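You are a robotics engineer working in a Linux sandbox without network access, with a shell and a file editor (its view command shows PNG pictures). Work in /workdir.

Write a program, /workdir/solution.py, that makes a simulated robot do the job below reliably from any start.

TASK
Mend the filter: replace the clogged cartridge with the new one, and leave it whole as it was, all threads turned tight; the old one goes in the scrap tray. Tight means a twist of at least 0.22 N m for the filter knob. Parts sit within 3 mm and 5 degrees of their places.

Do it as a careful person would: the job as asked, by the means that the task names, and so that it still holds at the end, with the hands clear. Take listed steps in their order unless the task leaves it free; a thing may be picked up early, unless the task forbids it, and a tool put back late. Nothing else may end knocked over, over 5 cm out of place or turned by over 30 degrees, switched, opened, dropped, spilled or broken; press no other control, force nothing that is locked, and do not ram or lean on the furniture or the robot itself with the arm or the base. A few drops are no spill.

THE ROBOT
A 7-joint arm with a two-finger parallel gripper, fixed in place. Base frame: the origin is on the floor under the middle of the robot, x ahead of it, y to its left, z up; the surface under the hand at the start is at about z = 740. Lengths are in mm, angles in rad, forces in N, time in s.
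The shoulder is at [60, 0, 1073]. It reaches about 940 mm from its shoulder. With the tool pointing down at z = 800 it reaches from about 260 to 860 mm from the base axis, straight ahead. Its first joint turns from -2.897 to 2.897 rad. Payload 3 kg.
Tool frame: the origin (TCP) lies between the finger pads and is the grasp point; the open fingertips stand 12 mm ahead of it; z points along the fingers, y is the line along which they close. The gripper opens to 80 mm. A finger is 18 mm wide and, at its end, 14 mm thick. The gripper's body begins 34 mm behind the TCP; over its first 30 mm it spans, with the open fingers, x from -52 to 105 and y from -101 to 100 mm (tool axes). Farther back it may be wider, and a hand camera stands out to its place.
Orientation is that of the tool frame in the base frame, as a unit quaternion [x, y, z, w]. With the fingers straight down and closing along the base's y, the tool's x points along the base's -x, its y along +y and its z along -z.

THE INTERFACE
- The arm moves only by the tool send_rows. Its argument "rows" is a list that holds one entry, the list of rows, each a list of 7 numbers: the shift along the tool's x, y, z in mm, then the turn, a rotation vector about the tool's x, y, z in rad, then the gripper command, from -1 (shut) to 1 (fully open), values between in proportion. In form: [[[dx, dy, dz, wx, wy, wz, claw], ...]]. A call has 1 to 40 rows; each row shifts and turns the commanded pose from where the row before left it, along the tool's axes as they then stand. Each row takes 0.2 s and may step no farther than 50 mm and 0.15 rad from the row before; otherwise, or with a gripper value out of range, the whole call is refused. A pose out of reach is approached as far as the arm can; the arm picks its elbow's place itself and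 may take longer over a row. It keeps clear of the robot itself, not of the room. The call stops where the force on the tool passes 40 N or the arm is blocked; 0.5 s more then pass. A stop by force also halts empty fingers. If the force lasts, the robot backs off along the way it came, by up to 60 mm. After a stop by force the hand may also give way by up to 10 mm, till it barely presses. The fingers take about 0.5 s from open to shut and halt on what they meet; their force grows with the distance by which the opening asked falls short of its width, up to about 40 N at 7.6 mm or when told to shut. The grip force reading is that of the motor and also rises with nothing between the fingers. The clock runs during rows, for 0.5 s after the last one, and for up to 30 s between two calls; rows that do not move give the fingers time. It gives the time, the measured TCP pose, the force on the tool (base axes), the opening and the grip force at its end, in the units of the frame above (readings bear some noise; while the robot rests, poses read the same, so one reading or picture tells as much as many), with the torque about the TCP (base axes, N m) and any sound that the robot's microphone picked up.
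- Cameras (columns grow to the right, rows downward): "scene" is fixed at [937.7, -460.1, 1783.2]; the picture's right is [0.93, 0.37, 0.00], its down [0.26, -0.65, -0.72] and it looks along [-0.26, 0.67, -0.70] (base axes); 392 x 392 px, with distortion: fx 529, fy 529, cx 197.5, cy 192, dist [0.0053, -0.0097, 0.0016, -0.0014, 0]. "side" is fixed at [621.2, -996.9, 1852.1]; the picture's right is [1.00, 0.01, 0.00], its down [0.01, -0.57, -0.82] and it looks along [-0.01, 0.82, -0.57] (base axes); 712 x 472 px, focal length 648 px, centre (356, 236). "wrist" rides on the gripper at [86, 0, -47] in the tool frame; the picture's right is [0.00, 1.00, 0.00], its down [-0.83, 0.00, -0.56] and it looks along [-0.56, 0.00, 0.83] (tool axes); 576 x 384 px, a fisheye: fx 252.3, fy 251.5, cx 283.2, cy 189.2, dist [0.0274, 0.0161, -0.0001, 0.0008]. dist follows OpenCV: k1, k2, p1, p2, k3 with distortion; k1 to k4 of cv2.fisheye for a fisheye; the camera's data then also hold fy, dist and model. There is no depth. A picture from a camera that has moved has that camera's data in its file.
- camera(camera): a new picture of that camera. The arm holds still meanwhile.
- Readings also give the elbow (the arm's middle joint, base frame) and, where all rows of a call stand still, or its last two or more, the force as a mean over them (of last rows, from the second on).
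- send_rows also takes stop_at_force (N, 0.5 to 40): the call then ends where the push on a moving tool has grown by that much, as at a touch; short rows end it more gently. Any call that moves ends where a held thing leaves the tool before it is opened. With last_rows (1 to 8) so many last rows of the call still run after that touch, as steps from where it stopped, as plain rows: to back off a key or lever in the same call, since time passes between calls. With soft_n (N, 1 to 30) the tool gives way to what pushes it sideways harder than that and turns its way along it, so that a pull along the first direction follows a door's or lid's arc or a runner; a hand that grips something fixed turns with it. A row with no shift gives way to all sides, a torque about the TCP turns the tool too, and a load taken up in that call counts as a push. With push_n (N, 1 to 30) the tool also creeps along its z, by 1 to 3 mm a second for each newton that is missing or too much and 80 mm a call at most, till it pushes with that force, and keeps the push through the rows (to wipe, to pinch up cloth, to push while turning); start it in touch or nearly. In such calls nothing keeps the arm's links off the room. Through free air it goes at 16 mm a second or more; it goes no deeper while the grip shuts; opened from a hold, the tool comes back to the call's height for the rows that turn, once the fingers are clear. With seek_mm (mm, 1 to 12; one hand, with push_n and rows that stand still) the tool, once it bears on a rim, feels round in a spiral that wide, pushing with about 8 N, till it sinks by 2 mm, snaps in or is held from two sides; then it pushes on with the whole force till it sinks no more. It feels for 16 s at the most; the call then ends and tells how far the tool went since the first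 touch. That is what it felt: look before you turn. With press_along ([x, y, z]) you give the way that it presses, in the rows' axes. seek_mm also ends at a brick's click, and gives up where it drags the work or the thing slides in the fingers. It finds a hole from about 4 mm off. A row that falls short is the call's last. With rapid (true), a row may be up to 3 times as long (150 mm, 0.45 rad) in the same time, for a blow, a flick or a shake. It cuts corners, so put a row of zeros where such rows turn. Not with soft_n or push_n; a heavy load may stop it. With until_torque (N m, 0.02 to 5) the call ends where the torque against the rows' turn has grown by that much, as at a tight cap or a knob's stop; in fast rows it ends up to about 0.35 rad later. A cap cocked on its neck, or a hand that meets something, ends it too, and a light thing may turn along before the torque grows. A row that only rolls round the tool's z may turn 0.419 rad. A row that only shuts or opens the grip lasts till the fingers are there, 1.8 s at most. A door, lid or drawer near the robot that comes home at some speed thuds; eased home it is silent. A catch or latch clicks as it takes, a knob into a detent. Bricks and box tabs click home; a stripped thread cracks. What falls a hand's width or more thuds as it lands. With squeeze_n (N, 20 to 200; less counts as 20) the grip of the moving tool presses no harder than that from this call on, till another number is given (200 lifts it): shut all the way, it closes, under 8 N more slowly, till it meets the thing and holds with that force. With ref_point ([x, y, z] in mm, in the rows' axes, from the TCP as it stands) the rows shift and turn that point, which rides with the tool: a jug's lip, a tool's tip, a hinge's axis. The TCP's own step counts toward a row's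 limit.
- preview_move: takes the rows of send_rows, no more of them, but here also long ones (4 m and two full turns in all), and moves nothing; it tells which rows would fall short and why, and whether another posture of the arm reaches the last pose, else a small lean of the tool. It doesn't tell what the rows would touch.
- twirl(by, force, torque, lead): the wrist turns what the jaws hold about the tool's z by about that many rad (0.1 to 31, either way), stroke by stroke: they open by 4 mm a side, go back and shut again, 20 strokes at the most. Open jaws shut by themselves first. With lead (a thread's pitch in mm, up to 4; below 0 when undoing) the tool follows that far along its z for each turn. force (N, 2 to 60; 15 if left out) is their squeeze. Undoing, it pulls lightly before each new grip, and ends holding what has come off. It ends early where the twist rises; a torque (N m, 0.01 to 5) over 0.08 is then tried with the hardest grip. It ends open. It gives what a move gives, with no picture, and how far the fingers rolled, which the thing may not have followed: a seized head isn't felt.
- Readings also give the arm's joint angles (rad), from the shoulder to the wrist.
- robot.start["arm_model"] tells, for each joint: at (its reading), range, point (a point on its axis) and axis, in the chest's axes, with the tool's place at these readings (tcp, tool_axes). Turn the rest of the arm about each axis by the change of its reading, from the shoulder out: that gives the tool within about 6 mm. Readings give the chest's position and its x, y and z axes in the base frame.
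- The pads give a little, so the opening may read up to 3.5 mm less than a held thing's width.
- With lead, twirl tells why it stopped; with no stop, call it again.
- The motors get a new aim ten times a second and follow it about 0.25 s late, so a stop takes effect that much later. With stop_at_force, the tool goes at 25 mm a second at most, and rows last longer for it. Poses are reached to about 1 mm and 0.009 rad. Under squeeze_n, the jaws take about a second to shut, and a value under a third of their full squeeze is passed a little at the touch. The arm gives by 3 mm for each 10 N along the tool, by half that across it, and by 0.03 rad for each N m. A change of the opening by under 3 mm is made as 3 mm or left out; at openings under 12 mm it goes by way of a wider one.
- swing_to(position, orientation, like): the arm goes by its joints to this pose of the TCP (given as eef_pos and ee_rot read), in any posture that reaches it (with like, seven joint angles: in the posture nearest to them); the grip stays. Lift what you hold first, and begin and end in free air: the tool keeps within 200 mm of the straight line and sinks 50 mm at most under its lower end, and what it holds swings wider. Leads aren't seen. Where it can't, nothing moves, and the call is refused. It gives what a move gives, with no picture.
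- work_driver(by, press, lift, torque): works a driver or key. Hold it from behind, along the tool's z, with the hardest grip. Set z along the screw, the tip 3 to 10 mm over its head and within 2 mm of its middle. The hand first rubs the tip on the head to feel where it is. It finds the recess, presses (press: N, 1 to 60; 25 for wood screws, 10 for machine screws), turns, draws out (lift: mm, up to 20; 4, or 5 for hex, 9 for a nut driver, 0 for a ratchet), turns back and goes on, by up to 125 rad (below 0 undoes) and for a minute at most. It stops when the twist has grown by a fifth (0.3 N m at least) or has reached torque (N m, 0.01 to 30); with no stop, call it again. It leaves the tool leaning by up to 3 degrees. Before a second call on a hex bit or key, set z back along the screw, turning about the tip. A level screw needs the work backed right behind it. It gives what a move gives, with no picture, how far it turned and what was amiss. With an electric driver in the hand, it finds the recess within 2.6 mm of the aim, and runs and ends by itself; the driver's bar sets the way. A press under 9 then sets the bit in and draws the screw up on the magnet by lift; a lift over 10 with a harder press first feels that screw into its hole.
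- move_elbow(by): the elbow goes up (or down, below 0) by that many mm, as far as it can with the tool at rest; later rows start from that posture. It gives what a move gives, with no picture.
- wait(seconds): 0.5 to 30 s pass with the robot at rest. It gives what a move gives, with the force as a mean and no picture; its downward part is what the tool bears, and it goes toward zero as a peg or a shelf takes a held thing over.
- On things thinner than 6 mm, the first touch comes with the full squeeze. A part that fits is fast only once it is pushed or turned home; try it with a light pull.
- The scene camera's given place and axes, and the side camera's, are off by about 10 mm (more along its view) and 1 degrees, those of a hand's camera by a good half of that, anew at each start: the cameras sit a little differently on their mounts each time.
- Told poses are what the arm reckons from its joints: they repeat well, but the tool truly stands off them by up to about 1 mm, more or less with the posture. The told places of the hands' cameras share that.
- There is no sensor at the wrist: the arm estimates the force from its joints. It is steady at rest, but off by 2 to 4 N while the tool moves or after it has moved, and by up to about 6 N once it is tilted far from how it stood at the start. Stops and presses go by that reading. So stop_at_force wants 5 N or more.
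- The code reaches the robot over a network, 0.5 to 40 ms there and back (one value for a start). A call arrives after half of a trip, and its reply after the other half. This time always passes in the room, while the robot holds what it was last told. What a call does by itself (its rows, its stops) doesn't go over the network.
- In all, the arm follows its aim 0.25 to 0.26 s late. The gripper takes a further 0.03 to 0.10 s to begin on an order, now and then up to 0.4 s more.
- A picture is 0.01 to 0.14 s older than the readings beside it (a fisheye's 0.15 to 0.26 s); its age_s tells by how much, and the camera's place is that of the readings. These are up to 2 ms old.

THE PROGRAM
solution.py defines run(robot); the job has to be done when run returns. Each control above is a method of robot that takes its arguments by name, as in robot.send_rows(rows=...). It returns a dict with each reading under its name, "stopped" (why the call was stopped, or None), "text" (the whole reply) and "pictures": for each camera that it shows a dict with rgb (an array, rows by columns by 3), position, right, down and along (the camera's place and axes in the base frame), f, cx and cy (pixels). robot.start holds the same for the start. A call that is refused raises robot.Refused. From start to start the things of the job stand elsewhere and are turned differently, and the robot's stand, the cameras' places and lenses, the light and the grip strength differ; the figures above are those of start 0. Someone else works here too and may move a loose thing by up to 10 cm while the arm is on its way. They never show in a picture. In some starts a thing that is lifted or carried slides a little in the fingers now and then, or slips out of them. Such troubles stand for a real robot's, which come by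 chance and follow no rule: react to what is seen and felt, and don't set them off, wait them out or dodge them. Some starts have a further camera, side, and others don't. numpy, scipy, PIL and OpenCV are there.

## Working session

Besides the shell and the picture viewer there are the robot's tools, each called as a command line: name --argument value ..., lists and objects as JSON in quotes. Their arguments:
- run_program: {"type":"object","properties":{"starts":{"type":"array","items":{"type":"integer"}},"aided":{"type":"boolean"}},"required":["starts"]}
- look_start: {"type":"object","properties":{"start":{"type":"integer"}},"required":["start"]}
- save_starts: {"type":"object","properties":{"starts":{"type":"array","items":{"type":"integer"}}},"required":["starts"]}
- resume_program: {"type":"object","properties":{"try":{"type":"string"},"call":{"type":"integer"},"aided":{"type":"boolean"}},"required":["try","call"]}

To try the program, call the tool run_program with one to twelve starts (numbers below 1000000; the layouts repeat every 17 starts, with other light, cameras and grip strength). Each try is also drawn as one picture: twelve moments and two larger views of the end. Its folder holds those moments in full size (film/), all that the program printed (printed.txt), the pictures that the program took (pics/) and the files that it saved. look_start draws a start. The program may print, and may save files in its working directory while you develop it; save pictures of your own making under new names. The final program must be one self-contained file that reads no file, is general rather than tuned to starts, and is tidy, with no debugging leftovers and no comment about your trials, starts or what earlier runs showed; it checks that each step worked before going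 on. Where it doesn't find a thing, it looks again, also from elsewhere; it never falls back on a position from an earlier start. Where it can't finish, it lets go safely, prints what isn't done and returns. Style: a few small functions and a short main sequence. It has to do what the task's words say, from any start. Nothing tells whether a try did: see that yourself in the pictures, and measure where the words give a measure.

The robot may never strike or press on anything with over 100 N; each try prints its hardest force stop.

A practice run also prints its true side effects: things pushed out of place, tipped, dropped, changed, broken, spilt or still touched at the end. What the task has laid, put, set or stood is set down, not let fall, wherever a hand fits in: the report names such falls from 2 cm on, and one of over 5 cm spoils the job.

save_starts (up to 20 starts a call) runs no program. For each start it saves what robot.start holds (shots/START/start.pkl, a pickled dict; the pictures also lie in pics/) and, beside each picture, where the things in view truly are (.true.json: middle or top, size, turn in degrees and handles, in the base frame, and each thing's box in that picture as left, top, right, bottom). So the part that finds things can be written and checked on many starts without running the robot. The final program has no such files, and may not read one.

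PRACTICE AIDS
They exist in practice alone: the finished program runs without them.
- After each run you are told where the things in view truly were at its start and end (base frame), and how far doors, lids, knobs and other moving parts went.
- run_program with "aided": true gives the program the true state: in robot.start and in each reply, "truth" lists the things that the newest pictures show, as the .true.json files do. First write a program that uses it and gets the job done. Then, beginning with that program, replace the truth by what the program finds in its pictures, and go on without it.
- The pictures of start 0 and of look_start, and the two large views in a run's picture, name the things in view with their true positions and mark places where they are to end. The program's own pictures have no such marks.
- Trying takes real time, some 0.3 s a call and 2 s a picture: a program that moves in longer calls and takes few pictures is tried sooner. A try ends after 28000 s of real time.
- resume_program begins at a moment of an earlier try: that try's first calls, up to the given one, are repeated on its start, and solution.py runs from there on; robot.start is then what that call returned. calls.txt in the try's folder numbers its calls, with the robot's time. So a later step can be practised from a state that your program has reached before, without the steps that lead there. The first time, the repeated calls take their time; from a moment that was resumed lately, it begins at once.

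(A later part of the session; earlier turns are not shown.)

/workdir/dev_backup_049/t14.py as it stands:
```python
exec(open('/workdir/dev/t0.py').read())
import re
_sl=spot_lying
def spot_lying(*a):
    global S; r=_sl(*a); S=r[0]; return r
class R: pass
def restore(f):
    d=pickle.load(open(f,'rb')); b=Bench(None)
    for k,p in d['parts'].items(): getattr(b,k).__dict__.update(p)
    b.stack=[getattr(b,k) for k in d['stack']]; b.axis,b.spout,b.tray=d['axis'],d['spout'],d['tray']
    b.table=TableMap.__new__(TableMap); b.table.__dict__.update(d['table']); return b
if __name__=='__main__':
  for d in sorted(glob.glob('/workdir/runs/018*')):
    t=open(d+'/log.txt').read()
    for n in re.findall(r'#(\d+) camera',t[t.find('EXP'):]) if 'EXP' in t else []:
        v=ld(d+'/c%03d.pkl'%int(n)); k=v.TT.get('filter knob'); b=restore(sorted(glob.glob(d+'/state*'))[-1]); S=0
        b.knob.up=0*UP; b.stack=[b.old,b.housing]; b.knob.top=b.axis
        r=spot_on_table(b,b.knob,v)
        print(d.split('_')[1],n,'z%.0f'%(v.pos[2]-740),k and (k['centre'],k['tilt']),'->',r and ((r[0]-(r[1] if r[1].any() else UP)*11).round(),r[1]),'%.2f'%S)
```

```bash
cd /workdir/dev && cat p3_arm.py
```

```text
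# ---------------------------------------------------------------- moving

class Arm:
    """Moves the hand, keeps its latest readings, and notices when a held part is lost."""

    def __init__(self, robot):
        self.robot = robot
        self.claw = 1.0
        self.hold = None
        self.mount = np.zeros(6)
        self.read(robot.start)

    def read(self, reply):
        self.pos = np.array(reply["eef_pos"], float)
        self.axes = Rotation.from_quat(reply["ee_rot"]).as_matrix()
        self.gap, self.stopped = reply["finger_gap"], reply["stopped"] or ""
        self.force, self.twist = np.array(reply["wrist_force"]), reply["wrist_torque"][2]
        self.bumped = "blocked" in self.stopped or "leant on" in reply["text"]
        self.lean = lean_toward(-self.axes[:, 2])
        left = Rotation.from_rotvec(-self.lean).apply(self.axes[:, 1])
        yaw = np.arctan2(-left[0], left[1])
        wound = azimuth(self.pos) - reply["joint angles"][6]
        yaw += 2 * np.pi * np.round((wound - yaw) / (2 * np.pi))
        if self.hold:
            self.hold.part.spin += yaw - self.yaw
        self.yaw, self.tilt = yaw, self.lean @ lean_of(yaw, 1)
        if self.hold and (self.gap < self.hold.part.width - 9 or "left the tool" in self.stopped):
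            part = self.hold.part
            part.top, part.up = at(self.held_top(), TABLE + part.height), self.held_up()
            part.doubt()
            self.hold = None
            raise Trouble(f"the {part.name} slipped out of the fingers")

    def pose(self):
        return Pose(self.pos, self.yaw, self.tilt)

    def held_top(self):
        return self.pos + self.axes @ self.hold.offset

    def held_up(self):
        fallen = self.tilt - self.hold.tilt
        return UP if abs(fallen) < 0.3 else np.cos(fallen) * UP - np.sin(fallen) * heading(self.yaw)

    def send(self, rows, **options):
        for first in range(0, len(rows), 40):
            batch = [[*map(float, row), self.claw] for row in rows[first:first + 40]]
            self.read(self.robot.send_rows(rows=[batch], **options))
            if self.stopped:
                break

    def rows_through(self, poses, step):
        """Rows that lead straight from each pose to the next."""
        pos, yaw, lean, axes, rows = self.pos, self.yaw, self.lean, self.axes, []
        for pose in poses:
            shift, spin, swing = pose.pos - pos, pose.yaw - yaw, pose.lean - lean
            turn = np.hypot(spin, np.linalg.norm(swing))
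            count = int(np.ceil(max(np.linalg.norm(shift) / step, turn / 0.1, 1)))
            for share in np.arange(1, count + 1) / count:
                after = tool_axes(yaw + share * spin, lean + share * swing)
                rows.append([*(shift @ axes / count),
                             *Rotation.from_matrix(axes.T @ after).as_rotvec()])
                axes = after
            pos, yaw, lean = pose.pos, pose.yaw, pose.lean
        return rows

    def turn_to(self, pose):
        return np.hypot(pose.yaw - self.yaw, np.linalg.norm(pose.lean - self.lean))

    def move(self, pose, via=(), within=3.0):
        """Go to a pose through free air."""
        for _ in range(3):
            self.send(self.rows_through([*via, pose], 12 if self.hold else 30) + [STILL] * 3)
            error, via = np.linalg.norm(pose.pos - self.pos) + 60 * self.turn_to(pose), ()
            if error < within or self.stopped:
                break
        if error > 8:
            raise Trouble(f"the arm fell short of a pose ({self.stopped or 'out of reach'})")

    def rise(self, z=TRAVEL):
        if self.pos[2] < z - 3:
            self.move(self.pose().at(z), within=6)

    def travel(self, pose):
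        """Go to a pose by way of the height that clears everything, and feel the way down."""
        if apart(self.pos, pose.pos) > 6 or self.turn_to(pose) > 0.1:
            self.rise()
            if pose.pos[2] < TRAVEL:
                self.move(pose.at(TRAVEL), within=6)
        if pose.pos[2] < self.pos[2] - 10 and self.lower(pose, pose.pos[2], step=5):
            raise Trouble("the hand met something on its way down")
        self.move(pose)

    def lower(self, pose, lowest, expected=None, step=3):
        """Go down under pose to the height lowest or to a touch, and tell whether it touched.
        A light touch that comes higher than expected only counts once it repeats."""
        if abs(pose.tilt) > 0.3:
            self.read(self.robot.move_elbow(by=300))
        before = np.inf
        for _ in range(5):
            self.send(self.rows_through([pose.at(lowest)], step), stop_at_force=TOUCH)
            if self.bumped:
                self.rise(self.pos[2] + 45)
                raise Trouble("the arm met something on its way down")
            if not self.stopped:
                return False
            if (before - self.pos[2] < 1 or np.linalg.norm(self.force) > 2 * TOUCH
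                    or expected and self.pos[2] < expected + 2):
                break
            before = self.pos[2]
        return True

    def feel_in(self):
        """Feel round for the rod under a held part that bears on it."""
        self.send([STILL] * 4, push_n=8, seek_mm=5, press_along=(-UP @ self.axes).tolist())

    def open(self, gap):
        self.hold, self.claw = None, min(gap / 40 - 1, 1.0)
        self.send([STILL] * 2)

    def shut(self, squeeze):
        self.claw = -1.0
        self.send([STILL] * 2, squeeze_n=squeeze)

    def twirl(self, **options):
        reply = self.robot.twirl(force=30, **options)
        self.read(reply)
        return reply["fingers rolled"]

    def look(self, camera="wrist"):
        picture = self.robot.camera(camera=camera)["pictures"][camera]
        return View(picture, self.mount if camera == "wrist" else np.zeros(6))


BODY = np.concatenate([
    [(x, y, z) for x in (-32, -11, 11, 32) for y in np.linspace(-101, 101, 11) for z in (-34, -64)],
    [(x, y, z) for x, z in ((-53, -45), (-53, -70), (50, -45), (70, -45), (97, -50), (110, -69))
     for y in (-24, 0, 24)],
    arc(60, -95), arc(75, -130)])
WRIST = np.array([(170, 0, 0, 0, 58), (245, 0, 0, 0, 60), (207, 88, -5, 0, 62),
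                  (207, 88, 85, 0, 62), (207, 88, 80, 90, 55), (207, 88, 30, 180, 62)])
UPPER_ARM, FOREARM = 327, 393


def forearm_of(pose):
    """The direction of the forearm with the hand in this pose and the elbow up, and by how much
    the hand is then bent down from it."""
    tool = pose.axes[:, 2]
    flange = pose.pos - 207 * tool
    ahead = heading(azimuth(flange))
    slope = np.arctan2(-tool[2], tool @ ahead)
    wrist = flange - 88 * (np.sin(slope) * ahead + np.cos(slope) * UP)
    far, low = apart(wrist, SHOULDER), SHOULDER[2] - wrist[2]
    span = np.hypot(far, low)
    corner = np.arccos(min((FOREARM ** 2 - UPPER_ARM ** 2 + span ** 2) / (2 * FOREARM * span), 1))
    dip = np.arctan2(low, far) + corner + 0.21
    return np.cos(dip) * ahead - np.sin(dip) * UP, slope - dip


def hand_balls(pose, gap, *held):
    """Centres and radii of balls that cover the hand, the held points and the wrist. A row of
    WRIST tells how far up the tool, over to the hinge, along it and up the forearm a ball lies."""
    tool, forearm = pose.axes[:, 2], forearm_of(pose)[0]
    hinge, left = np.cross(forearm, tool), heading(azimuth(pose.pos) + np.pi / 2)
    over = np.cross(hinge + left * max(0.6 - hinge @ left, 0), tool)
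    over /= np.linalg.norm(over)
    fingers = [(x, side * (gap / 2 + out), z) for x in (-9, 9) for side in (-1, 1)
               for out, z in ((0, 12), (14, 12), (22, -8), (34, -26))]
    points = np.concatenate([fingers, BODY, *held]) @ pose.axes.T
    balls = WRIST[:, :4] @ [-tool, over, np.cross(tool, over), -forearm]
    return pose.pos + np.r_[points, balls], np.r_[np.zeros(len(points)), WRIST[:, 4]]


def above_table(pose):
    """Whether the hand in this pose keeps off the table."""
    return pose.pos[2] > TABLE + 15 and (pose.pos[2] + BODY @ pose.axes[2]).min() > TABLE + 3


def grips(part, tilts):
    """The ways to grasp a part, as (cost, pose, hold). A fallen part is to be turned toward
    upright as far as the table lets the hand go, or else just to be laid in the open. If the hand
    comes askew to a lying part, the closing fingers swing it into line."""
    yaws = azimuth(part.top) + TURNS
    ways = [(yaw, 0) for yaw in yaws]
    if abs(part.up[2]) < 0.9:
        along = np.arctan2(part.up[1], part.up[0]) + np.pi * np.arange(-3, 4)
        ways = [(yaw + skew, skew) for yaw, skew in product(along, SKEWS)
                if yaws[0] <= yaw + skew <= yaws[-1]
                and (part.width + 18 * abs(np.sin(skew))) / np.cos(skew) < 72]
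    depths = [part.depth] + ([] if part.upright else [part.height / 2, part.height - 12])
    for depth, (yaw, skew), tilt in product(depths, ways, tilts):
        pose, up = Pose(part.top - depth * part.up, yaw, tilt), turned(part.up, skew)
        top, fallen = pose.pos + depth * up, np.arctan2(-up @ heading(yaw), up[2])
        short = max(TABLE + 15.5 - pose.pos[2], 0) / np.cos(tilt)
        pose.pos = pose.pos - short * pose.axes[:, 2]
        hold = Hold(part, (top - pose.pos) @ pose.axes, tilt - fallen)
        if short > 7 or not above_table(pose) or hold.points()[:, 2].min() < -32:
            continue
        for most in np.radians([90, 80, 0]):
            hold.turn = fallen - np.clip(fallen, -most, most)
            rest = hold.resting(at(part.top, TABLE), yaw)
            if part.upright or abs(rest.tilt) < MOST_TILT and above_table(rest):
                break
        cost = strain(tilt) + strain(rest.tilt) + 4 * abs(hold.turn) + 8 * abs(skew)
        yield cost, pose, hold


def strain(tilt):
    """The cost of tilting the hand; its camera's side is the more bulky."""
    return (abs(tilt) + tilt ** 2 / 2) * (1.2 if tilt > 0 else 0.8)


def reach_margin(pose):
    """How far the pose is inside what the arm can reach without bending its wrist far back."""
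    tool = pose.axes[:, 2]
    flange = pose.pos - 207 * tool - SHOULDER
    across = np.linalg.norm(np.cross(flange, tool))
    return min(710 - np.hypot(across - 88, flange @ tool), np.hypot(*flange[:2]) - 240,
               80 * (forearm_of(pose)[1] + 0.42))


class Bench:
    """What is known of the work place."""

    def __init__(self, arm):
        self.arm = arm
        self.knob = Part("knob", KNOB, LYING_KNOB, 37, 22, 6, KNOB_TOP)
        self.housing = Part("housing", LID, LYING_HOUSING, 58, 108, 8, LID_TOP)
        self.old = Part("clogged cartridge", OLD_CAP, LYING_OLD, 44, 98, 6, SEAT + 98)
        self.new = Part("new cartridge", NEW_CAP, LYING_NEW, 44, 98, 6, SEAT + 98)
        self.stack = [self.old, self.housing, self.knob]
        self.axis = self.spout = self.table = self.tray = None
        self.wound = 0.0           # rad by which the knob has been screwed back on
        self.bad_spots = []        # where a part could not be stood up
        self.random, self.variety = np.random.default_rng(0), 0.0

    def loose_parts(self):
        return [part for part in (self.knob, self.housing, self.old, self.new)
                if part.top is not None and part not in self.stack]

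    def obstacles(self, handled):
        """Upright cylinders (x, y, top, radius) around all known things but the handled part."""
        posts = [(*at(self.axis, RING_TOP), 62), (*at(self.axis, ROD_TOP), 12)]
        posts += [(*at(self.axis + r * self.spout, TABLE + z + 7), 9) for r, z in SPOUT]
        posts += [(*point, 3) for point in self.tray]
        for part in self.stack + self.loose_parts():
            top = at(self.axis, part.home) if part in self.stack else part.top
            ends = np.linspace(top, top - part.height * part.up, 3)
            ends[:, 2] += 0 if part.upright else part.width / 2
            posts += [(*end, part.width / 2) for end in ends if part is not handled]
        return np.array(posts)

    def in_sight(self, part, view, places):
        """At which of these places the view could show the part on the table, past other things.
        The knob is looked for only against the bare table, since many things resemble it."""
        least_room = -5 if part is self.knob else -40
        seen = (self.table.before(places) > 5) & (self.table.room_at(places) > least_room)
        if part is self.knob:
            rays = places - view.pos
            places = view.pos + rays * (TABLE - view.pos[2]) / rays[..., 2:]
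        for x, y, z, radius in self.obstacles(part):
            if radius > 15:
                foot = np.array([x, y, 0])
                seen &= ~behind(places - foot, view.pos - foot, radius + 3, TABLE, z)
        return seen

    def unease(self, part, pose):
        """The cost of bringing the hand to a part in this pose; infinite where it does not fit.
        It costs much to overhang clutter, or a board that leans away."""
        (points, radii), posts = hand_balls(pose, part.opening), self.obstacles(part)
        posts = posts[apart(posts, pose.pos) > 15]
        gaps = np.hypot((apart(points[:, None], posts) - posts[:, 3]).clip(0),
                        (points[:, 2:] - posts[:, 2]).clip(0)) - radii[:, None]
        before, above = self.table.before(points) - radii, points[:, 2] - radii - TABLE
        room = min(gaps.min(), (before + 0.5 * above).min(),
                   reach_margin(pose) + 10, reach_margin(pose.at(TRAVEL)) + 10)
        if room <= 2:
            return np.inf
        cluttered = (self.table.room_at(points) < radii + 8) & (above < CLUTTER)
        return (max(18 - room, 0) / 8 + np.clip(10 - before.min(), 0, 30) / 10
                + cluttered @ (1 + radii / 4) / 8 + abs(pose.yaw - azimuth(pose.pos)) / 8)

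    def choose(self, part, options):
        """Of the options (cost, pose, ...) the one that leaves the hand most at ease."""
        best, least = None, np.inf
        for cost, pose, *rest in sorted(options, key=lambda option: option[0]):
            if cost < least:
                cost += self.unease(part, pose) + self.random.random() * self.variety
            if cost < least:
                best, least = (pose, *rest), cost
        if best is None:
            raise Trouble(f"there is no room for the hand with the {part.name}")
        return best

    def low_way(self, goal, bow):
        """Poses that take the held part over goal, on a way bowed sideways by this share of its
        length, and no higher than it takes to clear everything, so that it would not fall far."""
        arm, start = self.arm, self.arm.pose()
        posts, aside = self.obstacles(arm.hold.part), 4 * bow * np.cross(UP, goal.pos - start.pos)
        length = apart(start.pos, goal.pos) * np.hypot(1, 4 * bow)
        first, last = (np.r_[at(pose.pos, 0), pose.yaw, pose.tilt] for pose in (start, goal))
        way, heights = [], []
        for share in np.linspace(0, 1, int(max(length / 14, arm.turn_to(goal) / 0.09)) + 2):
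            x = first + share * (last - first)
            pose = Pose(x[:3] + share * (1 - share) * aside, *x[3:])
            points, radii = hand_balls(pose, arm.gap, arm.hold.points())
            clear = radii + CLEAR
            over = apart(points[:, None], posts) < posts[:, 3] + clear[:, None]
            ground = np.max([np.where(over, posts[:, 2], TABLE + 8).max(1),
                             TABLE + CLUTTER * (self.table.room_at(points) < clear),
                             TABLE + 2 * (clear - self.table.before(points))], 0)
            way.append(pose)
            heights.append(min((ground + clear - points[:, 2]).max(), TRAVEL))
        heights[-1] = max(heights[-1], goal.pos[2] + CLEAR)
        return [pose.at(z) for pose, z in zip(way, ndimage.maximum_filter1d(heights, 3))]

    def hazard(self, way):
        """How far and how high a way takes the held part. Height counts most near the spout,
        since the hand could not get at a part that tumbled there."""
        points = np.array([pose.pos for pose in way])
        falls = np.maximum(points[:, 2] - TABLE - self.arm.hold.part.height, 0)
        weights = 0.1 + ramp(apart(points, self.axis + 130 * self.spout), 200, 60)
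        strained = np.array([reach_margin(pose) < -8 for pose in way])
        return apart(points[1:], points[:-1]) @ (20 + falls * weights + 1000 * strained)[1:]

    def viewpoint(self, point, z):
        """An upright pose at height z from which the wrist camera sees point."""
        pos = at(SHOULDER, z) + heading(azimuth(point)) * np.clip(apart(point, SHOULDER), 330, 775)
        if self.table:
            pos -= self.table.behind * max(130 - self.table.before(pos), 0)
        return Pose(pos, azimuth(point))

    def free_spot(self, part):
        """A near place on the bare table, with room for the hand all round, to stand a part on."""
        cells, posts = self.table.cells, self.obstacles(part)
        room = np.min([self.table.room, self.table.before(cells) - 60,
                       apart(cells, self.tray.mean(0)) - 70,
                       (apart(cells[:, :, None], posts) - posts[:, 3]).min(-1),
                       *(apart(cells, place) + 50 for place in self.bad_spots)], 0)
        room[np.abs(apart(cells, SHOULDER) - 540) > 200] = 0
        worth = np.minimum(room, 110) - (apart(cells, self.axis) + apart(cells, self.arm.pos)) / 20
        return cells.reshape(-1, 3)[worth.argmax()]
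```

```bash
cd /workdir/dev && cat p4_job.py
```

```text
# ---------------------------------------------------------------- finding

def fixed_views(arm):
    return [arm.look(camera) for camera in arm.robot.start["pictures"] if camera != "wrist"]


def filter_guesses(arm):
    """Places where the filter may be: first from the fixed cameras, then all round the robot."""
    found = [guess for view in fixed_views(arm)
             for guess in spot(view, WHOLE_FILTER, area(at(SHOULDER, LID_TOP), 950))]
    yield from (place for _, place in sorted(found, key=lambda guess: -guess[0])[:3])
    for angle in azimuth(arm.pos) + np.array([0, -0.5, -1, -1.5, 0.5, 1]):
        yield at(SHOULDER + 680 * heading(angle), LID_TOP)


def overview(bench, place):
    """A picture of the table around place, from high up."""
    bench.arm.travel(bench.viewpoint(place - 170 * heading(azimuth(place)), TABLE + 390))
    return bench.arm.look()


def calibrate_on_lid(bench, lid):
    """Look at the lid from several poses to learn where the wrist camera truly is."""
    arm, yaw = bench.arm, azimuth(lid)
    views, lids = [], []
    for back, left, height, turn in ((0, 0, 128, 0), (0, 0, 48, 0), (60, 0, 58, 0), (20, 60, 68, 0),
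                                     (20, -60, 68, 0), (0, 0, 68, -1.4), (0, 0, 68, 1.6),
                                     (0, 0, 68, 3.1)):
        pos = at(lid, LID_TOP + height) - back * heading(yaw) + left * heading(yaw + np.pi / 2)
        (arm.move if views else arm.travel)(Pose(pos, yaw + turn))
        views.append(arm.look())
        found = spot(views[-1], KNOBBED_LID, area(lid, 130), least=0.4)
        if not found or views[1:] and apart(found[0][1], lid) > 30:
            raise Trouble("the filter's lid is not where it was seen")
        lids.append(found[0][1])
        lid = lids[0]
    mount, axis, share = calibrate(views, lids)
    if share < 0.8:
        raise Trouble("the views of the lid do not agree")
    arm.mount, bench.axis, bench.spout = mount, axis, spout_heading(views, axis)


def survey(bench):
    """Find the filter, calibrate the wrist camera, and map the table with tray and cartridge."""
    bench.arm.open(80)
    for guess in filter_guesses(bench.arm):
        view = overview(bench, guess)
        found = spot(view, WHOLE_FILTER, area(guess, 290), least=0.35)
        if found:
            break
    else:
        raise Trouble("the filter is not to be seen")
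    bench.table = TableMap(view, found[0][1])
    calibrate_on_lid(bench, found[0][1])
    view, axis, new = overview(bench, bench.axis), bench.axis, bench.new
    places = area(at(axis, TABLE + new.height), 380)
    bench.tray = search(bench, "scrap tray", axis, lambda v: spot_tray(v, axis, 520), view)
    new.top = search(bench, new.name, axis, lambda v: measure(v, new.shape, places), view)
    bench.table = TableMap(view, axis, [(axis, 80, KNOB_TOP), (new.top, 34, new.top[2]),
                                        (bench.tray.mean(0), 100, TRAY_RIM)])


def spot_standing(bench, part, view, places):
    """The top of a part that the view shows upright at one of these places, or None."""
    places = likely(view, part.shape, places)
    top = measure(view, part.shape, places[bench.in_sight(part, view, places)])
    return top if top is not None and bench.in_sight(part, view, top[None])[0] else None


def glance(bench, view):
    """Note where the view shows the tray and the standing parts, as they may have been moved."""
    for part in bench.loose_parts():
        top = spot_standing(bench, part, view, area(part.top, 110)) if part.upright else None
        part.top = part.top if top is None else top
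    rim = None if bench.tray is None else spot_tray(view, bench.tray.mean(0), 220)
    bench.tray = bench.tray if rim is None else rim


def search(bench, name, centre, find, view=None):
    """What find gives for the view at hand, or else for views from over and around centre."""
    found = view and find(view)
    for far, angle in [(0, 0), *product((170, 340), (np.pi, 1.7, -1.7, 2.4, -2.4))]:
        if found is None:
            place = centre + far * heading(azimuth(centre) + angle)
            bench.arm.travel(bench.viewpoint(place, TRAVEL + (40 if far else 0)))
            view = bench.arm.look()
            found = find(view)
            if not bench.arm.hold:
                glance(bench, view)
    if found is None:
        raise Trouble(f"the {name} is not to be seen")
    return found


def find_filter(bench, view):
    """Note where the open filter's axis now is."""
    shape, z = [(BARE_RING, RING_TOP), (FILLED_RING, RING_TOP), (LID, LID_TOP)][len(bench.stack)]
    places = area(at(bench.axis, z), 130)
    bench.axis = search(bench, "filter", bench.axis, lambda v: measure(v, shape, places), view)


def spot_on_rod(bench, part, view):
    """The top and the axis of a part that the view shows on the rod, or None."""
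    shape, z = (KNOBBED_LID, LID_TOP) if part is bench.knob else (part.shape, part.home)
    places = area(at(bench.axis, z), 130)
    axis = measure(view, shape, places)
    if axis is not None:
        bench.axis = axis
        bench.stack += [] if part in bench.stack else [part]
        return at(axis, part.home), UP
    if part is bench.knob and part in bench.stack and measure(view, LID, places) is not None:
        bench.stack.remove(part)
        bench.wound = 0.0
        raise Trouble("the knob is not on the lid")
    return None


def spot_on_lid(bench, view):
    """The top and the axis of the knob if the view shows it on the lid beside the rod, or None."""
    ways, lid = arc(1, 0, 0, 355, 72), at(bench.axis, LID_TOP)
    tops = np.concatenate([at(lid, KNOB_TOP) + radius * ways for radius in range(20, 31, 2)])
    scores = (mark_scores(view, KNOB_ON_LID, tops).reshape(-1, len(ways))
              * view.read(view.colour["soot"], lid + 22 * ways)
              * view.read(view.colour["blue"], lid - 24 * ways))
    steep = apart(view.pos, lid) < view.pos[2] - LID_TOP
    return (tops[scores.argmax()], UP) if steep and scores.max() > 0.6 else None


def spot_on_table(bench, part, view):
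    """The top and the axis of a part that the view shows on the table, or None."""
    if part.upright or part is not bench.knob:
        top = spot_standing(bench, part, view, area(at(view.pos, TABLE + part.height), 330))
        if top is not None or part.upright:
            return None if top is None else (top, UP)
    cells = grid(at(view.pos, TABLE + part.width / 2), 330, 2.0)
    seen = bench.in_sight(part, view, cells)
    if part is bench.knob:
        return spot_dropped_knob(view, cells, seen)
    score, top, up = spot_lying(view, part.lying, cells[seen])
    if score < 0.25:
        return None
    foot = top - part.height * up
    if part is not bench.housing and (top + foot - 2 * part.top + 500 * part.up) @ up < 0:
        return foot, -up       # a cartridge's ends look alike, but it topples with its top outward
    return top, up


def find_part(bench, part, view=None):
    """Note where the part now is, how it lies, and whether it is on the rod."""
    centre = bench.axis if part in bench.stack else part.middle

    def find(view):
        found = spot_on_rod(bench, part, view) if apart(centre, bench.axis) < 40 else None
        if not found and part is bench.knob and bench.stack[-1:] == [bench.housing]:
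            found = spot_on_lid(bench, view)
        return found if found or part in bench.stack else spot_on_table(bench, part, view)

    part.top, part.up = search(bench, part.name, centre, find, view)


def check_hold(arm, view):
    """See how the held part sits in the fingers, since it may have slid."""
    hold = arm.hold
    if hold.part.shape is KNOB or hold.turn:
        return
    best, most = None, 0.45
    for slide, swing in [(s, w) for s in (0, 4, 8, -4, -8) for w in (0, -0.15, 0.15)]:
        lean = lean_of(arm.yaw, arm.tilt - hold.tilt + swing)
        pose, share = fit(view, hold.part.shape, np.r_[arm.held_top() - slide * UP, lean[:2]],
                          (2, 2, 2, 0.05, 0.05))
        if share > most + 0.05:
            best, most = pose, share
        if most > 0.75:
            break
    if best is not None:
        hold.offset = (best[:3] - arm.pos) @ arm.axes * [1, 0, 1]
        hold.tilt = arm.tilt - best[3:] @ lean_of(arm.yaw, 1)[:2]


# ---------------------------------------------------------------- handling

def reach_down(arm, pose, part, slack=4):
    """Lower the open fingers round a part from just above it."""
    arm.move(pose.at(pose.pos[2] + 35), within=1.0)
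    if arm.lower(pose, pose.pos[2]) and arm.pos[2] > pose.pos[2] + slack:
        raise Trouble(f"the fingers met something beside the {part.name}")


def approach(bench, part, tilts):
    """Bring the open fingers round an upright part, looking once more from just above it."""
    arm = bench.arm
    arm.open(part.opening)
    for _ in range(4):
        aim = part.top
        pose, _ = bench.choose(part, grips(part, tilts))
        arm.travel(pose.at(aim[2] + 50))
        find_part(bench, part, arm.look())
        if np.linalg.norm(part.top - aim) < 8 and arm.pos[2] < aim[2] + 55:
            pose.pos = part.top - part.depth * UP
            return reach_down(arm, pose, part)
    raise Trouble(f"the {part.name} does not stay in view")


def grasp(bench, part, hold=None):
    arm = bench.arm
    arm.shut(SQUEEZE)
    if not part.width - 6 < arm.gap < part.width + 3:
        raise Trouble(f"the fingers missed the {part.name}")
    arm.hold = hold or Hold(part, (part.top - arm.pos) @ arm.axes * [1, 0, 1], arm.tilt)
    if part in bench.stack:
        bench.stack.remove(part)


def pick(bench, part):
    approach(bench, part, TILTS)
    grasp(bench, part)


def lift(arm):
    """Raise the held part a little, and give it up if the filter's weight comes along."""
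    start, part = arm.pose(), arm.hold.part
    arm.move(start.at(start.pos[2] + 9))
    if arm.force[2] < -11:
        arm.move(start)
        release(arm)
        raise Trouble(f"the {part.name} is fast on the filter")


def carry(bench, floor):
    """Take the held part over the point floor and see how it is held; gives the picture. It stays
    turned as it first was if it can; one that is to lie there is turned for the next grip."""
    arm, hold = bench.arm, bench.arm.hold
    if apart(arm.pos, bench.axis) < 20 and arm.held_top()[2] < hold.part.home + 10:
        lift(arm)
    unturned, yaws = arm.yaw - hold.part.spin, azimuth(floor) + TURNS
    yaws = np.r_[yaws, np.clip(unturned, yaws[0], yaws[-1])]
    costs = np.abs(yaws - unturned) / 5
    if abs(np.sin(hold.turn)) > 0.5:
        costs += [min(bench.unease(hold.part, hold.next_grip(floor, yaw)), 9) for yaw in yaws]
    goal, = bench.choose(hold.part, zip(costs, (hold.resting(floor, yaw) for yaw in yaws)))
    *via, end = min((bench.low_way(goal, bow) for bow in BOWS), key=bench.hazard)
    arm.move(end, via)
    view = arm.look()
    check_hold(arm, view)
    return view


def release(arm):
    part = arm.hold.part
    part.top, part.up = arm.held_top(), arm.held_up()
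    arm.open(part.width + PLAY)
    arm.move(arm.pose().at(arm.pos[2] + 45), within=6)


def stand(bench, floor):
    """Set the held part down on the point floor, over which it hangs, and let go."""
    arm, part = bench.arm, bench.arm.hold.part
    pose = arm.hold.resting(floor, arm.yaw)
    arm.move(pose.at(max(arm.pos[2], pose.pos[2] + 10)))
    if not arm.lower(pose, pose.pos[2] - 15, pose.pos[2]) or arm.pos[2] > pose.pos[2] + 22:
        raise Trouble(f"the {part.name} did not come to rest where it should")
    release(arm)


def park(bench):
    """Set the held part down on the table, at a spot where that has not yet been in vain."""
    part = bench.arm.hold.part
    floor = bench.free_spot(part)
    bench.bad_spots.append(floor)
    carry(bench, floor)
    stand(bench, floor)
    if part.upright:
        bench.bad_spots.clear()


def look_down_on(bench, part):
    """Look at a part from straight above till it is seen at rest."""
    for _ in range(4):
        aim = part.middle
        bench.arm.travel(bench.viewpoint(aim + 40 * heading(azimuth(aim)), TABLE + 190))
        find_part(bench, part, bench.arm.look())
        if apart(part.middle, aim) < 8 and bench.arm.pos[2] < TABLE + 200:
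            return
    raise Trouble(f"the {part.name} does not stay in view")


def right_knob(bench, knob):
    """Feel whether the knob is upright. If it stands higher, it leans on its hub, and falls back
    when the fingertips draw a small circle on it."""
    arm, knob.up = bench.arm, UP
    pose, _ = bench.choose(knob, grips(knob, TILTS))
    pose.pos = knob.top - 12 * pose.axes[:, 2] + 6 * abs(np.sin(pose.tilt)) * UP
    arm.shut(SQUEEZE)
    arm.travel(pose.at(pose.pos[2] + 40))
    touched = arm.lower(pose, pose.pos[2] - 10, step=2)
    if not touched or abs(arm.pos[2] - pose.pos[2]) > 3:
        knob.doubt()
    if touched and not knob.upright:
        circle = [Pose(arm.pos + shift, pose.yaw, pose.tilt) for shift in arc(7, 0)]
        arm.send(arm.rows_through(circle, 4))
    arm.rise()


def stand_up(bench, part):
    """Find a part, and put it back on its foot if it has fallen over."""
    arm = bench.arm
    find_part(bench, part)
    for _ in range(8):
        if not part.upright:
            look_down_on(bench, part)
        if part.upright:
            return
        if part.up.any():
            pose, hold = bench.choose(part, grips(part, TILTS))
            arm.open(part.opening)
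            arm.travel(pose.at(pose.pos[2] + 60))
            reach_down(arm, pose, part, slack=part.width / 3)
            grasp(bench, part, hold)
            park(bench)
            part.doubt()
        else:
            right_knob(bench, part)
    raise Trouble(f"the {part.name} does not stay upright")


def make_room(bench, part):
    """Move away any tall part that stands close to a part on the table."""
    for other in set(bench.loose_parts()) & {bench.housing, bench.new} - {part}:
        if apart(other.top, part.middle) < 150:
            stand_up(bench, other)
            pick(bench, other)
            park(bench)


def put_on_rod(bench):
    """Lower the held part over the rod as far as it goes by its weight, and let go."""
    arm, part = bench.arm, bench.arm.hold.part
    seat = part.home - part.height
    for _ in range(4):
        aim = bench.axis
        view, yaw = carry(bench, at(aim, seat)), arm.yaw
        if arm.hold.offset[2] > 1:
            raise Trouble(f"the {part.name} has slid to the fingertips")
        find_filter(bench, view)
        if apart(bench.axis, aim) < 5:
            break
    else:
        raise Trouble("the filter does not stay in view")
    pose = arm.hold.resting(at(bench.axis, seat), yaw)
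    above = pose.at(pose.pos[2] + ROD_TOP + CLEAR - seat)
    if arm.pos[2] > above.pos[2] + 25 or apart(arm.pos, above.pos) > 25:
        arm.travel(above)
    arm.move(above, within=0.8)
    for _ in range(3):
        arm.lower(pose, pose.pos[2] - 6, pose.pos[2])
        if arm.held_top()[2] > part.home + 3:
            check_hold(arm, arm.look())
        if arm.held_top()[2] < part.home + 3:
            break
        arm.feel_in()
        if part is bench.knob and arm.held_top()[2] < part.home + 10:
            break              # it is on, but has slid in the fingers
        pose.pos = at(arm.pos, pose.pos[2])
    else:
        raise Trouble(f"the {part.name} does not go down on the rod")
    release(arm)


def put_in_tray(bench):
    """Stand the held part in the middle of the scrap tray."""
    for _ in range(4):
        aim = bench.tray.mean(0)
        view = carry(bench, aim)
        bench.tray = search(bench, "scrap tray", aim, lambda v: spot_tray(v, aim, 300), view)
        if apart(bench.arm.held_top(), bench.tray.mean(0)) < 15:
            return stand(bench, at(bench.tray.mean(0), TRAY_FLOOR))
    raise Trouble("the scrap tray does not stay in view")


def unscrew(bench):
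    """Undo the knob and keep hold of it."""
    arm, knob = bench.arm, bench.knob
    approach(bench, knob, [0.0])
    for _ in range(4):
        arm.twirl(by=-25, lead=-PITCH)
        if "come off" in arm.stopped:
            break
    else:
        raise Trouble("the knob does not come off")
    knob.top, knob.home, bench.wound = arm.pos + knob.depth * UP, KNOB_TOP + THREAD, 0.0
    grasp(bench, knob)


def screw_down(bench):
    """Run the knob down its thread till it meets the lid."""
    arm = bench.arm
    approach(bench, bench.knob, [0.0])
    for _ in range(4):
        bench.wound += arm.twirl(by=14, lead=PITCH, torque=0.15)
        if arm.stopped:
            break
    if not arm.stopped or bench.wound / (2 * np.pi) * PITCH < 0.7 * THREAD:
        unscrew(bench)
        raise Trouble("the knob did not take the thread")
    bench.knob.home = KNOB_TOP
    bench.knob.top[2] = KNOB_TOP


def tighten(bench):
    """Turn the knob tight, bearing down on it so that the loose filter does not turn along."""
    arm = bench.arm
    approach(bench, bench.knob, [0.0])
    start, twists = arm.pose(), []
    for _ in range(16):
        if arm.yaw < start.yaw - 1.0:
            arm.move(start, within=1)
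        arm.shut(200)
        arm.send([(0, 0, 2, 0, 0, 0)] * 5 + [(0, 0, 0, 0, 0, 0.025)] * 4 + [STILL] * 2)
        held = arm.twist
        arm.send([(0, 0, -5, 0, 0, 0)] * 2)
        arm.open(bench.knob.opening)
        twists.append(held - arm.twist)
        if len(twists) > 2 and np.mean(twists[-2:]) > TIGHT:
            return
    raise Trouble("the knob does not get tight")


# ---------------------------------------------------------------- the job

def take_off(bench, part):
    """See to it that a part of the filter stands on the table."""
    stand_up(bench, part)
    if part.top[2] - part.height > TABLE + 10:
        if part is bench.knob and part in bench.stack:
            unscrew(bench)
        else:
            pick(bench, part)
        park(bench)


def in_tray(bench, part):
    find_part(bench, part)
    return apart(part.middle, bench.tray.mean(0)) < 35


def scrap(bench, part):
    """Stand a part in the scrap tray, unless it is there already, and see that it is there."""
    if in_tray(bench, part):
        return
    stand_up(bench, part)
    pick(bench, part)
    put_in_tray(bench)
    if not in_tray(bench, part):
        raise Trouble(f"the {part.name} is not in the tray")


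def put_on(bench, part):
    """Fetch a part, put it on the rod, and see that it is there."""
    stand_up(bench, part)
    if part not in bench.stack:
        pick(bench, part)
        put_on_rod(bench)
        find_part(bench, part)
    if part not in bench.stack:
        raise Trouble(f"the {part.name} is not on the rod")


def screw_on(bench, knob):
    if not bench.wound:
        put_on(bench, knob)
    screw_down(bench)
    tighten(bench)


def free_hand(bench):
    """Put down whatever is held and take the open hand up out of the way."""
    arm = bench.arm
    if arm.hold:
        park(bench)
    if arm.claw == -1:
        arm.open(arm.gap + PLAY)
    arm.rise()


def persist(bench, name, step, *parts):
    """Do a step, afresh after each trouble; tells whether it got done."""
    for attempt in range(ATTEMPTS):
        try:
            bench.variety = 0.7 * (attempt > 1)
            if attempt:
                free_hand(bench)
                for part in set(parts) & set(bench.loose_parts()):
                    part.doubt()
                    if attempt > 1:
                        make_room(bench, part)
            step(bench, *parts)
            return True
        except (Trouble, bench.arm.robot.Refused) as trouble:
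            print(f"Trying to {name}: {trouble}")
    return False


def run(robot):
    bench = Bench(Arm(robot))
    steps = [("find the parts", survey),
             ("take the knob off", take_off, bench.knob),
             ("take the housing off", take_off, bench.housing),
             ("scrap the clogged cartridge", scrap, bench.old),
             ("fit the new cartridge", put_on, bench.new),
             ("put the housing on", put_on, bench.housing),
             ("screw the knob on", screw_on, bench.knob),
             ("see that the clogged cartridge is still in the tray", scrap, bench.old)]
    while steps and persist(bench, *steps[0]):
        steps.pop(0)
    persist(bench, "free the hand", free_hand)
    if steps:
        print("Not done:", ", ".join(step[0] for step in steps))
    else:
        print("The filter has its new cartridge and is closed tight; the old one is in the tray.")
```

```bash
cd /workdir/dev && cp -r /workdir/dev /workdir/dev_backup_057 2>/dev/null; cat ed.py; cat x_drop2.py; cat shim.py; grep -l "leant" /workdir/runs/057*/log.txt; grep -n -i "stopped\|Trying" /workdir/runs/057_start110021/log.txt | head -30
```

```text
H='/workdir/dev/p1_head.py'; V='/workdir/dev/p2_vision.py'; A='/workdir/dev/p3_arm.py'; J='/workdir/dev/p4_job.py'; S='/workdir/dev/shim.py'
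def sub(f,a,b):
    p=open(f).read(); assert p.count(a)==1,(f,a,p.count(a)); open(f,'w').write(p.replace(a,b))
def between(f,a,b,new):
    p=open(f).read(); assert p.count(a)==1,(f,a,p.count(a)); i=p.index(a); j=p.index(b,i+1) if b else len(p); open(f,'w').write(p[:i]+new+p[j:])

# test fixture: lets go of the part at a random place of one or two carries
_move=Arm.move; _plan={}; _count={}
def _move2(s,pose,via=(),within=3.0):
    if s.hold and len(via):
        n=s.hold.part.name; k=_count[n]=_count.get(n,0)+1
        if (n,k) in _plan:
            rows=s.rows_through([*via,pose],12); m=max(1,int(len(rows)*_plan.pop((n,k)))); h=s.hold
            s.send(rows[:m]); s.hold=None; _w('INJECT drop',n,k,'at',s.pos,'bottom',(s.pos+h.points()@s.axes.T)[:,2].min()-740)
            s.claw=(h.part.width+5)/40-1; s.send((rows[m:]+[STILL]*3)[:3]); s.hold=h; s.claw=-1.0; s.send([STILL]*3)
            via=()
    return _move(s,pose,via,within)
Arm.move=_move2
_run2=run
def run(robot):
    rng=np.random.default_rng(int(abs(robot.start['pictures']['scene']['position'][0])*10)+SEED)
    for i in rng.choice(len(CASES),COUNT,replace=False): _plan[CASES[i]]=rng.uniform(0.5,0.92)
    _w('PLAN',_plan); _run2(robot)
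ALL=[('knob',1),('housing',1),('clogged cartridge',1),('new cartridge',1),('housing',2),('knob',2)]
SEED=3; COUNT=1; CASES=[('new cartridge',1)]


# ======== development shim ========
import pickle as _pk, traceback as _tb, time as _time, builtins as _bi
_log=open('log.txt','w')
def _w(*a):
    _bi.print(*a,file=_log); _log.flush()
def print(*a):
    _bi.print(*a); _w('PRINT',*a)
np.set_printoptions(precision=2,suppress=True,linewidth=200)
_SH={'filter knob':'K','clear filter housing':'H','clogged cartridge':'O','cartridge':'N','scrap tray':'T'}
class _Proxy:
    def __init__(s,r): s.r=r; s.start=r.start; s.Refused=r.Refused; s.n=0; s.last=r.start
    def __getattr__(s,name):
        f=getattr(s.r,name)
        def g(**kw):
            s.n+=1
            try: r=f(**kw)
            except s.Refused as e: _w('REFUSED',name,e); raise
            o={k:v for k,v in kw.items() if k!='rows'}
            if 'rows' in kw: R=np.array(kw['rows'][0]); o=f"{len(R)}r {R[:,:3].sum(0).round(1)} c{R[-1,6]:.2f} {o or ''}"
            if name=='preview_move': _w('  #%d preview'%s.n,r['text']); return r
            extra=[l for l in r['text'].split('\n') if not l.startswith(('mean force','t:','eef_pos','ee_rot','wrist_','finger_','joint','elbow','chest','truth')) and l.strip() and name!='camera' and (r['stopped'] or '~~')[:20] not in l]
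            if name=='camera': _w('  #%d'%s.n,'camera',kw['camera'])
            else: s.last=r; _w('  #%d'%s.n,name[:4],o,'t%.1f'%r['t'],r['eef_pos'],'F',r['wrist_force'],'Tz',r['wrist_torque'][2],'gap',r['finger_gap'],'STOP '+r['stopped'].replace('the force on the tool changed by as much as was asked','touch').split('; the commanded')[0][:150] if r['stopped'] else '',' | '.join(extra)[:300])
            if name=='camera':
                pic=r['pictures'][kw['camera']]
                _pk.dump(dict(pic=pic,truth=r.get('truth'),p=np.array(s.last['eef_pos']),R=Rotation.from_quat(s.last['ee_rot']).as_matrix(),gap=s.last['finger_gap'],mount=_B[0].arm.mount if _B else np.zeros(6)),open('c%03d.pkl'%s.n,'wb'))
                if r.get('truth'): _w('     TRUE',' '.join('%s%s y%s t%s'%(_SH[t['name']],t['centre'],t.get('yaw'),t.get('tilt')) for t in r['truth'] if t['name'] in _SH and 'centre' in t))
            return r
        return g
_B=[]
def _dump():
    b=_B[0]; parts={k:getattr(b,k) for k in ('knob','housing','old','new')}; name=lambda p:[k for k,v in parts.items() if v is p][0]; h=b.arm.hold
    _pk.dump(dict(parts={k:{a:x for a,x in p.__dict__.items() if a not in('shape','lying')} for k,p in parts.items()},stack=[name(p) for p in b.stack],axis=b.axis,spout=b.spout,tray=b.tray,wound=b.wound,
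        table=b.table and b.table.__dict__,mount=b.arm.mount,claw=b.arm.claw,hold=h and (name(h.part),h.offset,h.tilt,h.turn)),open('state%03d.st'%b.arm.robot.n,'wb'))
def _restore(robot,f):
    d=_pk.load(open(f,'rb')); b=Bench(Arm(_Proxy(robot)))
    for k,p in d['parts'].items(): getattr(b,k).__dict__.update(p)
    b.stack=[getattr(b,k) for k in d['stack']]; b.axis,b.spout,b.tray=d['axis'],d['spout'],d['tray']
    b.wound=d.get('wound',0.0); b.table=TableMap.__new__(TableMap); b.table.__dict__.update(d['table']); b.arm.mount=d['mount']; b.arm.claw=d['claw']
    if d['hold']: b.arm.hold=Hold(getattr(b,d['hold'][0]),*d['hold'][1:])
    return b
def _short(x):
    if isinstance(x,(Part,)): return x.name
    if isinstance(x,Shape): return [k for k,v in globals().items() if v is x][0]
    if isinstance(x,list) and x and isinstance(x[0],Pose): return ' '.join('%.0f'%(p.pos[2]-740) for p in x)
    if isinstance(x,Hold): return 'Hold(%s %s tilt %.0f turn %.0f)'%(x.part.name,x.offset.round(1),np.degrees(x.tilt),np.degrees(x.turn))
    if isinstance(x,(Bench,Arm,View,list)) or callable(x) or hasattr(x,'__next__'): return '.'
    if isinstance(x,np.ndarray) and x.shape==(40,3): return 'rim%s'%x.mean(0).round(1)
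    if isinstance(x,np.ndarray) and x.size>8: return '[..]'
    if isinstance(x,Pose): return 'Pose(%s yaw-az %.0f tilt %.0f)'%(x.pos.round(1),np.degrees(x.yaw-azimuth(x.pos)),np.degrees(x.tilt))
    if isinstance(x,tuple): return '('+','.join(_short(y) for y in x)+')'
    return str(x)
def _wrap(f,enter=False,after=None):
    import functools
    @functools.wraps(f)
    def g(*a,**k):
        if enter: _w('>>',f.__name__,*[_short(x) for x in a]); _dump()
        r=f(*a,**k)
        if not enter: _w('   =',f.__name__,*[_short(x) for x in a],'->',_short(r),after(*a) if after else '')
        return r
    return g
for _n in 'survey take_off scrap put_on screw_on screw_down tighten unscrew free_hand park put_on_rod stand grasp right_knob look_down_on make_room'.split():
    if _n in globals(): globals()[_n]=_wrap(globals()[_n],True)
for _n in 'calibrate spot_tray spout_heading spot_on_rod spot_on_table spot_lying spot_dropped_knob find_filter'.split():
    if _n in globals(): globals()[_n]=_wrap(globals()[_n])
find_filter=_wrap(find_filter.__wrapped__,after=lambda b,*a:b.axis)
check_hold=_wrap(check_hold,after=lambda arm,*a:'offset %s tilt %.1f'%(arm.hold.offset,np.degrees(arm.hold.tilt)))
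Bench.choose=_wrap(Bench.choose); Bench.free_spot=_wrap(Bench.free_spot)
_init=Bench.__init__
def _i(s,arm): _init(s,arm); _B.append(s)
Bench.__init__=_i
_run=run
def run(robot):
    t=_time.time()
    try: _run(_Proxy(robot))
    except Exception: _w(_tb.format_exc()); raise
    finally: _w('real %.0f s, cpu %.0f'%(_time.time()-t,_time.process_time()))
_mv=Arm.move
def _mv2(s,pose,via=(),within=3.0):
    if len(via):
        P=np.array([p.pos for p in [*via,pose]]); c=at(P[-1]-P[0],0); _w('   = way bow %.0f:'%max(np.cross(c/(np.linalg.norm(c)+1e-9),P-P[0])[:,2],key=abs),_short([*via,pose]))
    return _mv(s,pose,via,within)
Arm.move=_mv2
78:  #45 send 15r [-0.2  0.1 44. ] c-1.00 {'stop_at_force': 7} t255.1 [537.2, 530.9, 758.5] F [0.4, 0.7, 2.5] Tz 0.22 gap 35.7 STOP stopped in row 12: touch 
79:  #46 send 6r [-1.3 -0.3 17.6] c-1.00 {'stop_at_force': 7} t256.2 [536.7, 530.6, 758.5] F [0.0, 0.7, 1.8] Tz 0.17 gap 35.7 STOP stopped in row 3: touch 
112:  #64 send 13r [-0.1 -0.2 37.9] c-1.00 {'stop_at_force': 7} t298.4 [388.5, 438.9, 840.8] F [-1.6, 0.4, 1.2] Tz 0.23 gap 57.1 STOP stopped in row 11: touch 
149:  #84 send 18r [ 0.8 -0.1 51.3] c-1.00 {'stop_at_force': 7} t341.1 [92.8, 562.5, 835.5] F [-1.3, 0.9, 3.4] Tz 0.09 gap 43.5 STOP stopped in row 15: touch 
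184:PRINT Trying to fit the new cartridge: the new cartridge slipped out of the fingers
223:  #124 send 13r [ 0.4 -0.3 38.1] c-1.00 {'stop_at_force': 7} t426.6 [673.6, 429.9, 761.4] F [-0.5, 0.6, 1.7] Tz 0.19 gap 42.8 STOP stopped in row 11: touch 
251:  #142 send 24r [-60.7  62.9 -94.2] c-1.00  t472.3 [605.8, 415.4, 857.5] F [0.5, 0.8, 0.2] Tz 0.02 gap 16.7 STOP stopped in row 19: the held thing left the tool 
252:PRINT Trying to fit the new cartridge: the new cartridge slipped out of the fingers
286:  #160 send 8r [ 0.6 -0.1 23.9] c-1.00 {'stop_at_force': 7} t522.1 [383.3, 609.6, 855.8] F [0.8, 1.3, 0.8] Tz 0.09 gap 42.2 STOP stopped in row 8: touch 
322:  #179 send 8r [ 0.2 -0.  23.8] c-1.00 {'stop_at_force': 7} t565.4 [384.5, 610.7, 864.3] F [0.1, 1.5, 0.3] Tz 0.02 gap 57.5 STOP stopped in row 8: the force on the tool passed its limit at 40 N (the readings are from after the stop) stops so far: 1, the hardest at 40 N
360:  #199 send 10r [ 0.1 -0.4 29. ] c-1.00 {'stop_at_force': 7} t610.2 [384.6, 609.9, 894.7] F [1.5, 1.3, 1.2] Tz 0.14 gap 36.7 STOP stopped in row 10: touch stops so far: 1, the hardest at 40 N
```

```bash
cd /workdir/dev && cat mc.py; cat sum.py; cat rec.py; cat /workdir/runs/057_start110019/printed.txt | head -30; cat /workdir/runs/057_start110021/printed.txt | head
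```

```text
exec(open('/workdir/dev/t14.py').read().split("if __name__")[0])
from multiprocessing import Pool
def state_at(d,label):
    L=open(d+'/log.txt').read().split('\n'); n=0
    for l in L:
        m=re.match(r'  #(\d+) ',l)
        if m: n=int(m.group(1))
        if l.startswith('>> '+label): return restore(d+'/state%03d.st'%n)
def best_room(b,p,posts):
    best=-99
    for cost,pose,hold in grips(p,TILTS):
        r=min(reach_margin(pose),reach_margin(pose.at(TRAVEL)))+10
        if r<best: continue
        points,others=hand_points(pose,p.opening),posts[apart(posts,pose.pos)>15]
        gaps=np.maximum(apart(points[:,None],others)-others[:,3],points[:,2:]-others[:,2])
        before,above=b.table.before(points),points[:,2]-TABLE
        best=max(best,min(r,gaps.min(),(before+.5*above).min()))
        if best>2: break
    return best
def resolve(b,p,m,u,way):
    for _ in range(30):
        s=np.linspace(-.5,.5,9)*p.height; line=m+s[:,None]*u
        pen=np.r_[62+p.width/2-3-apart(line,b.axis), p.width/2-8-b.table.before(line)]; i=pen.argmax()
        if pen[i]<0.5: return m,u,True
        n=at(line[i]-b.axis,0)/apart(line[i],b.axis) if i<9 else -b.table.behind; d=n*pen[i]
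        m=m+0.5*(d-way*(d@way)); u=u+d*s[i%9]/(p.height**2/4)*.5; u/=np.linalg.norm(u)
    return m,u,False
import sys,glob,re
for d in sorted(sum([glob.glob('/workdir/runs/%s*'%a) for a in sys.argv[1:]],[]),key=lambda d:(d.split('/')[-1][:3],int(d.split('start')[1].split('_')[0]))):
    L=open(d+'/log.txt').read().split('\n'); o=[]; step=''; tw=[]; prev=None
    for i,l in enumerate(L):
        if re.match('>> (take_off|scrap|put_on|tighten) ',l): step=l.split()[1] if 'tighten' in l else l.split()[1][:3]+'-'+l.split()[3][:4]
        if re.match('>> (right_knob|make_room|grasp.*Hold)',l): o.append('   '+l[:150])
        if 'left the tool' in l or ('STOP' in l and not re.search('touch|come off|twist at|it sank',l)): o.append('   '+l.strip()[:220])
        if 'seek_mm' in l: o.append('   seek %s %s'%(step,l[l.index('STOP'):][:170] if 'STOP' in l else l))
        if l.startswith('PRINT') and 'closed tight' not in l: o.append('  '+l)
        m=re.search(r'check_hold.*offset \[(.*)\] tilt (\S+)',l)
        if m: o.append('H %s:%s/%s'%(step[:9],','.join('%.1f'%float(x) for x in m.group(1).split()[::2]),m.group(2)))
        if l.startswith('INJECT'): o.append('  '+l)
        if 'Traceback' in l or 'REFUSED' in l: o.append(l)
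        if step=='tighten' and ' send ' in l:
            tz=float(re.search(r'Tz (\S+)',l).group(1))
            if re.search(r' 1\dr .*c-1',l): prev=tz
            elif prev is not None and 'c0.' in l: tw.append(round(prev-tz,2)); prev=None
    print(d.split('/')[-1],L[-2],'twists',tw)
    print('   '+' '.join(x[2:] for x in o if x[0]=='H'))
    for x in o:
        if x[0]!='H': print(x)
import sys,re
L=open('/workdir/runs/%s/log.txt'%sys.argv[1]).read().split('\n'); key=sys.argv[2]; on=False; last=''; n=0
for l in L:
    if l.startswith('INJECT') or 'slipped' in l: on=True
    if not on: continue
    if 'TRUE' in l:
        m=re.search(key+r'\[[^]]*\] y\S+ t\S+',l); s=m and m[0].replace('.0','')
        if s and s!=last: print('    T',s); last=s
    elif re.match(r'INJECT|PRINT|>> (right_knob|grasp|make|stand|take|put|scrap|screw)',l) or re.search('= (spot_on_table|choose)',l) or ('STOP' in l and 'twir' not in l) or 'squeeze' in l:
        l=re.sub(r'\s+',' ',l.replace('= spot_on_table .','see').replace("{'stop_at_force': 7}",'').replace('= choose .','ch')); print(l[:170]); n+=1
    if n>int(sys.argv[3]): break
Trying to fit the new cartridge: the new cartridge slipped out of the fingers
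Trying to fit the new cartridge: the fingers met something beside the new cartridge
Trying to fit the new cartridge: the fingers met something beside the new cartridge
Trying to fit the new cartridge: the fingers met something beside the new cartridge
The filter has its new cartridge and is closed tight; the old one is in the tray.
Trying to fit the new cartridge: the new cartridge slipped out of the fingers
Trying to fit the new cartridge: the new cartridge slipped out of the fingers
The filter has its new cartridge and is closed tight; the old one is in the tray.
```

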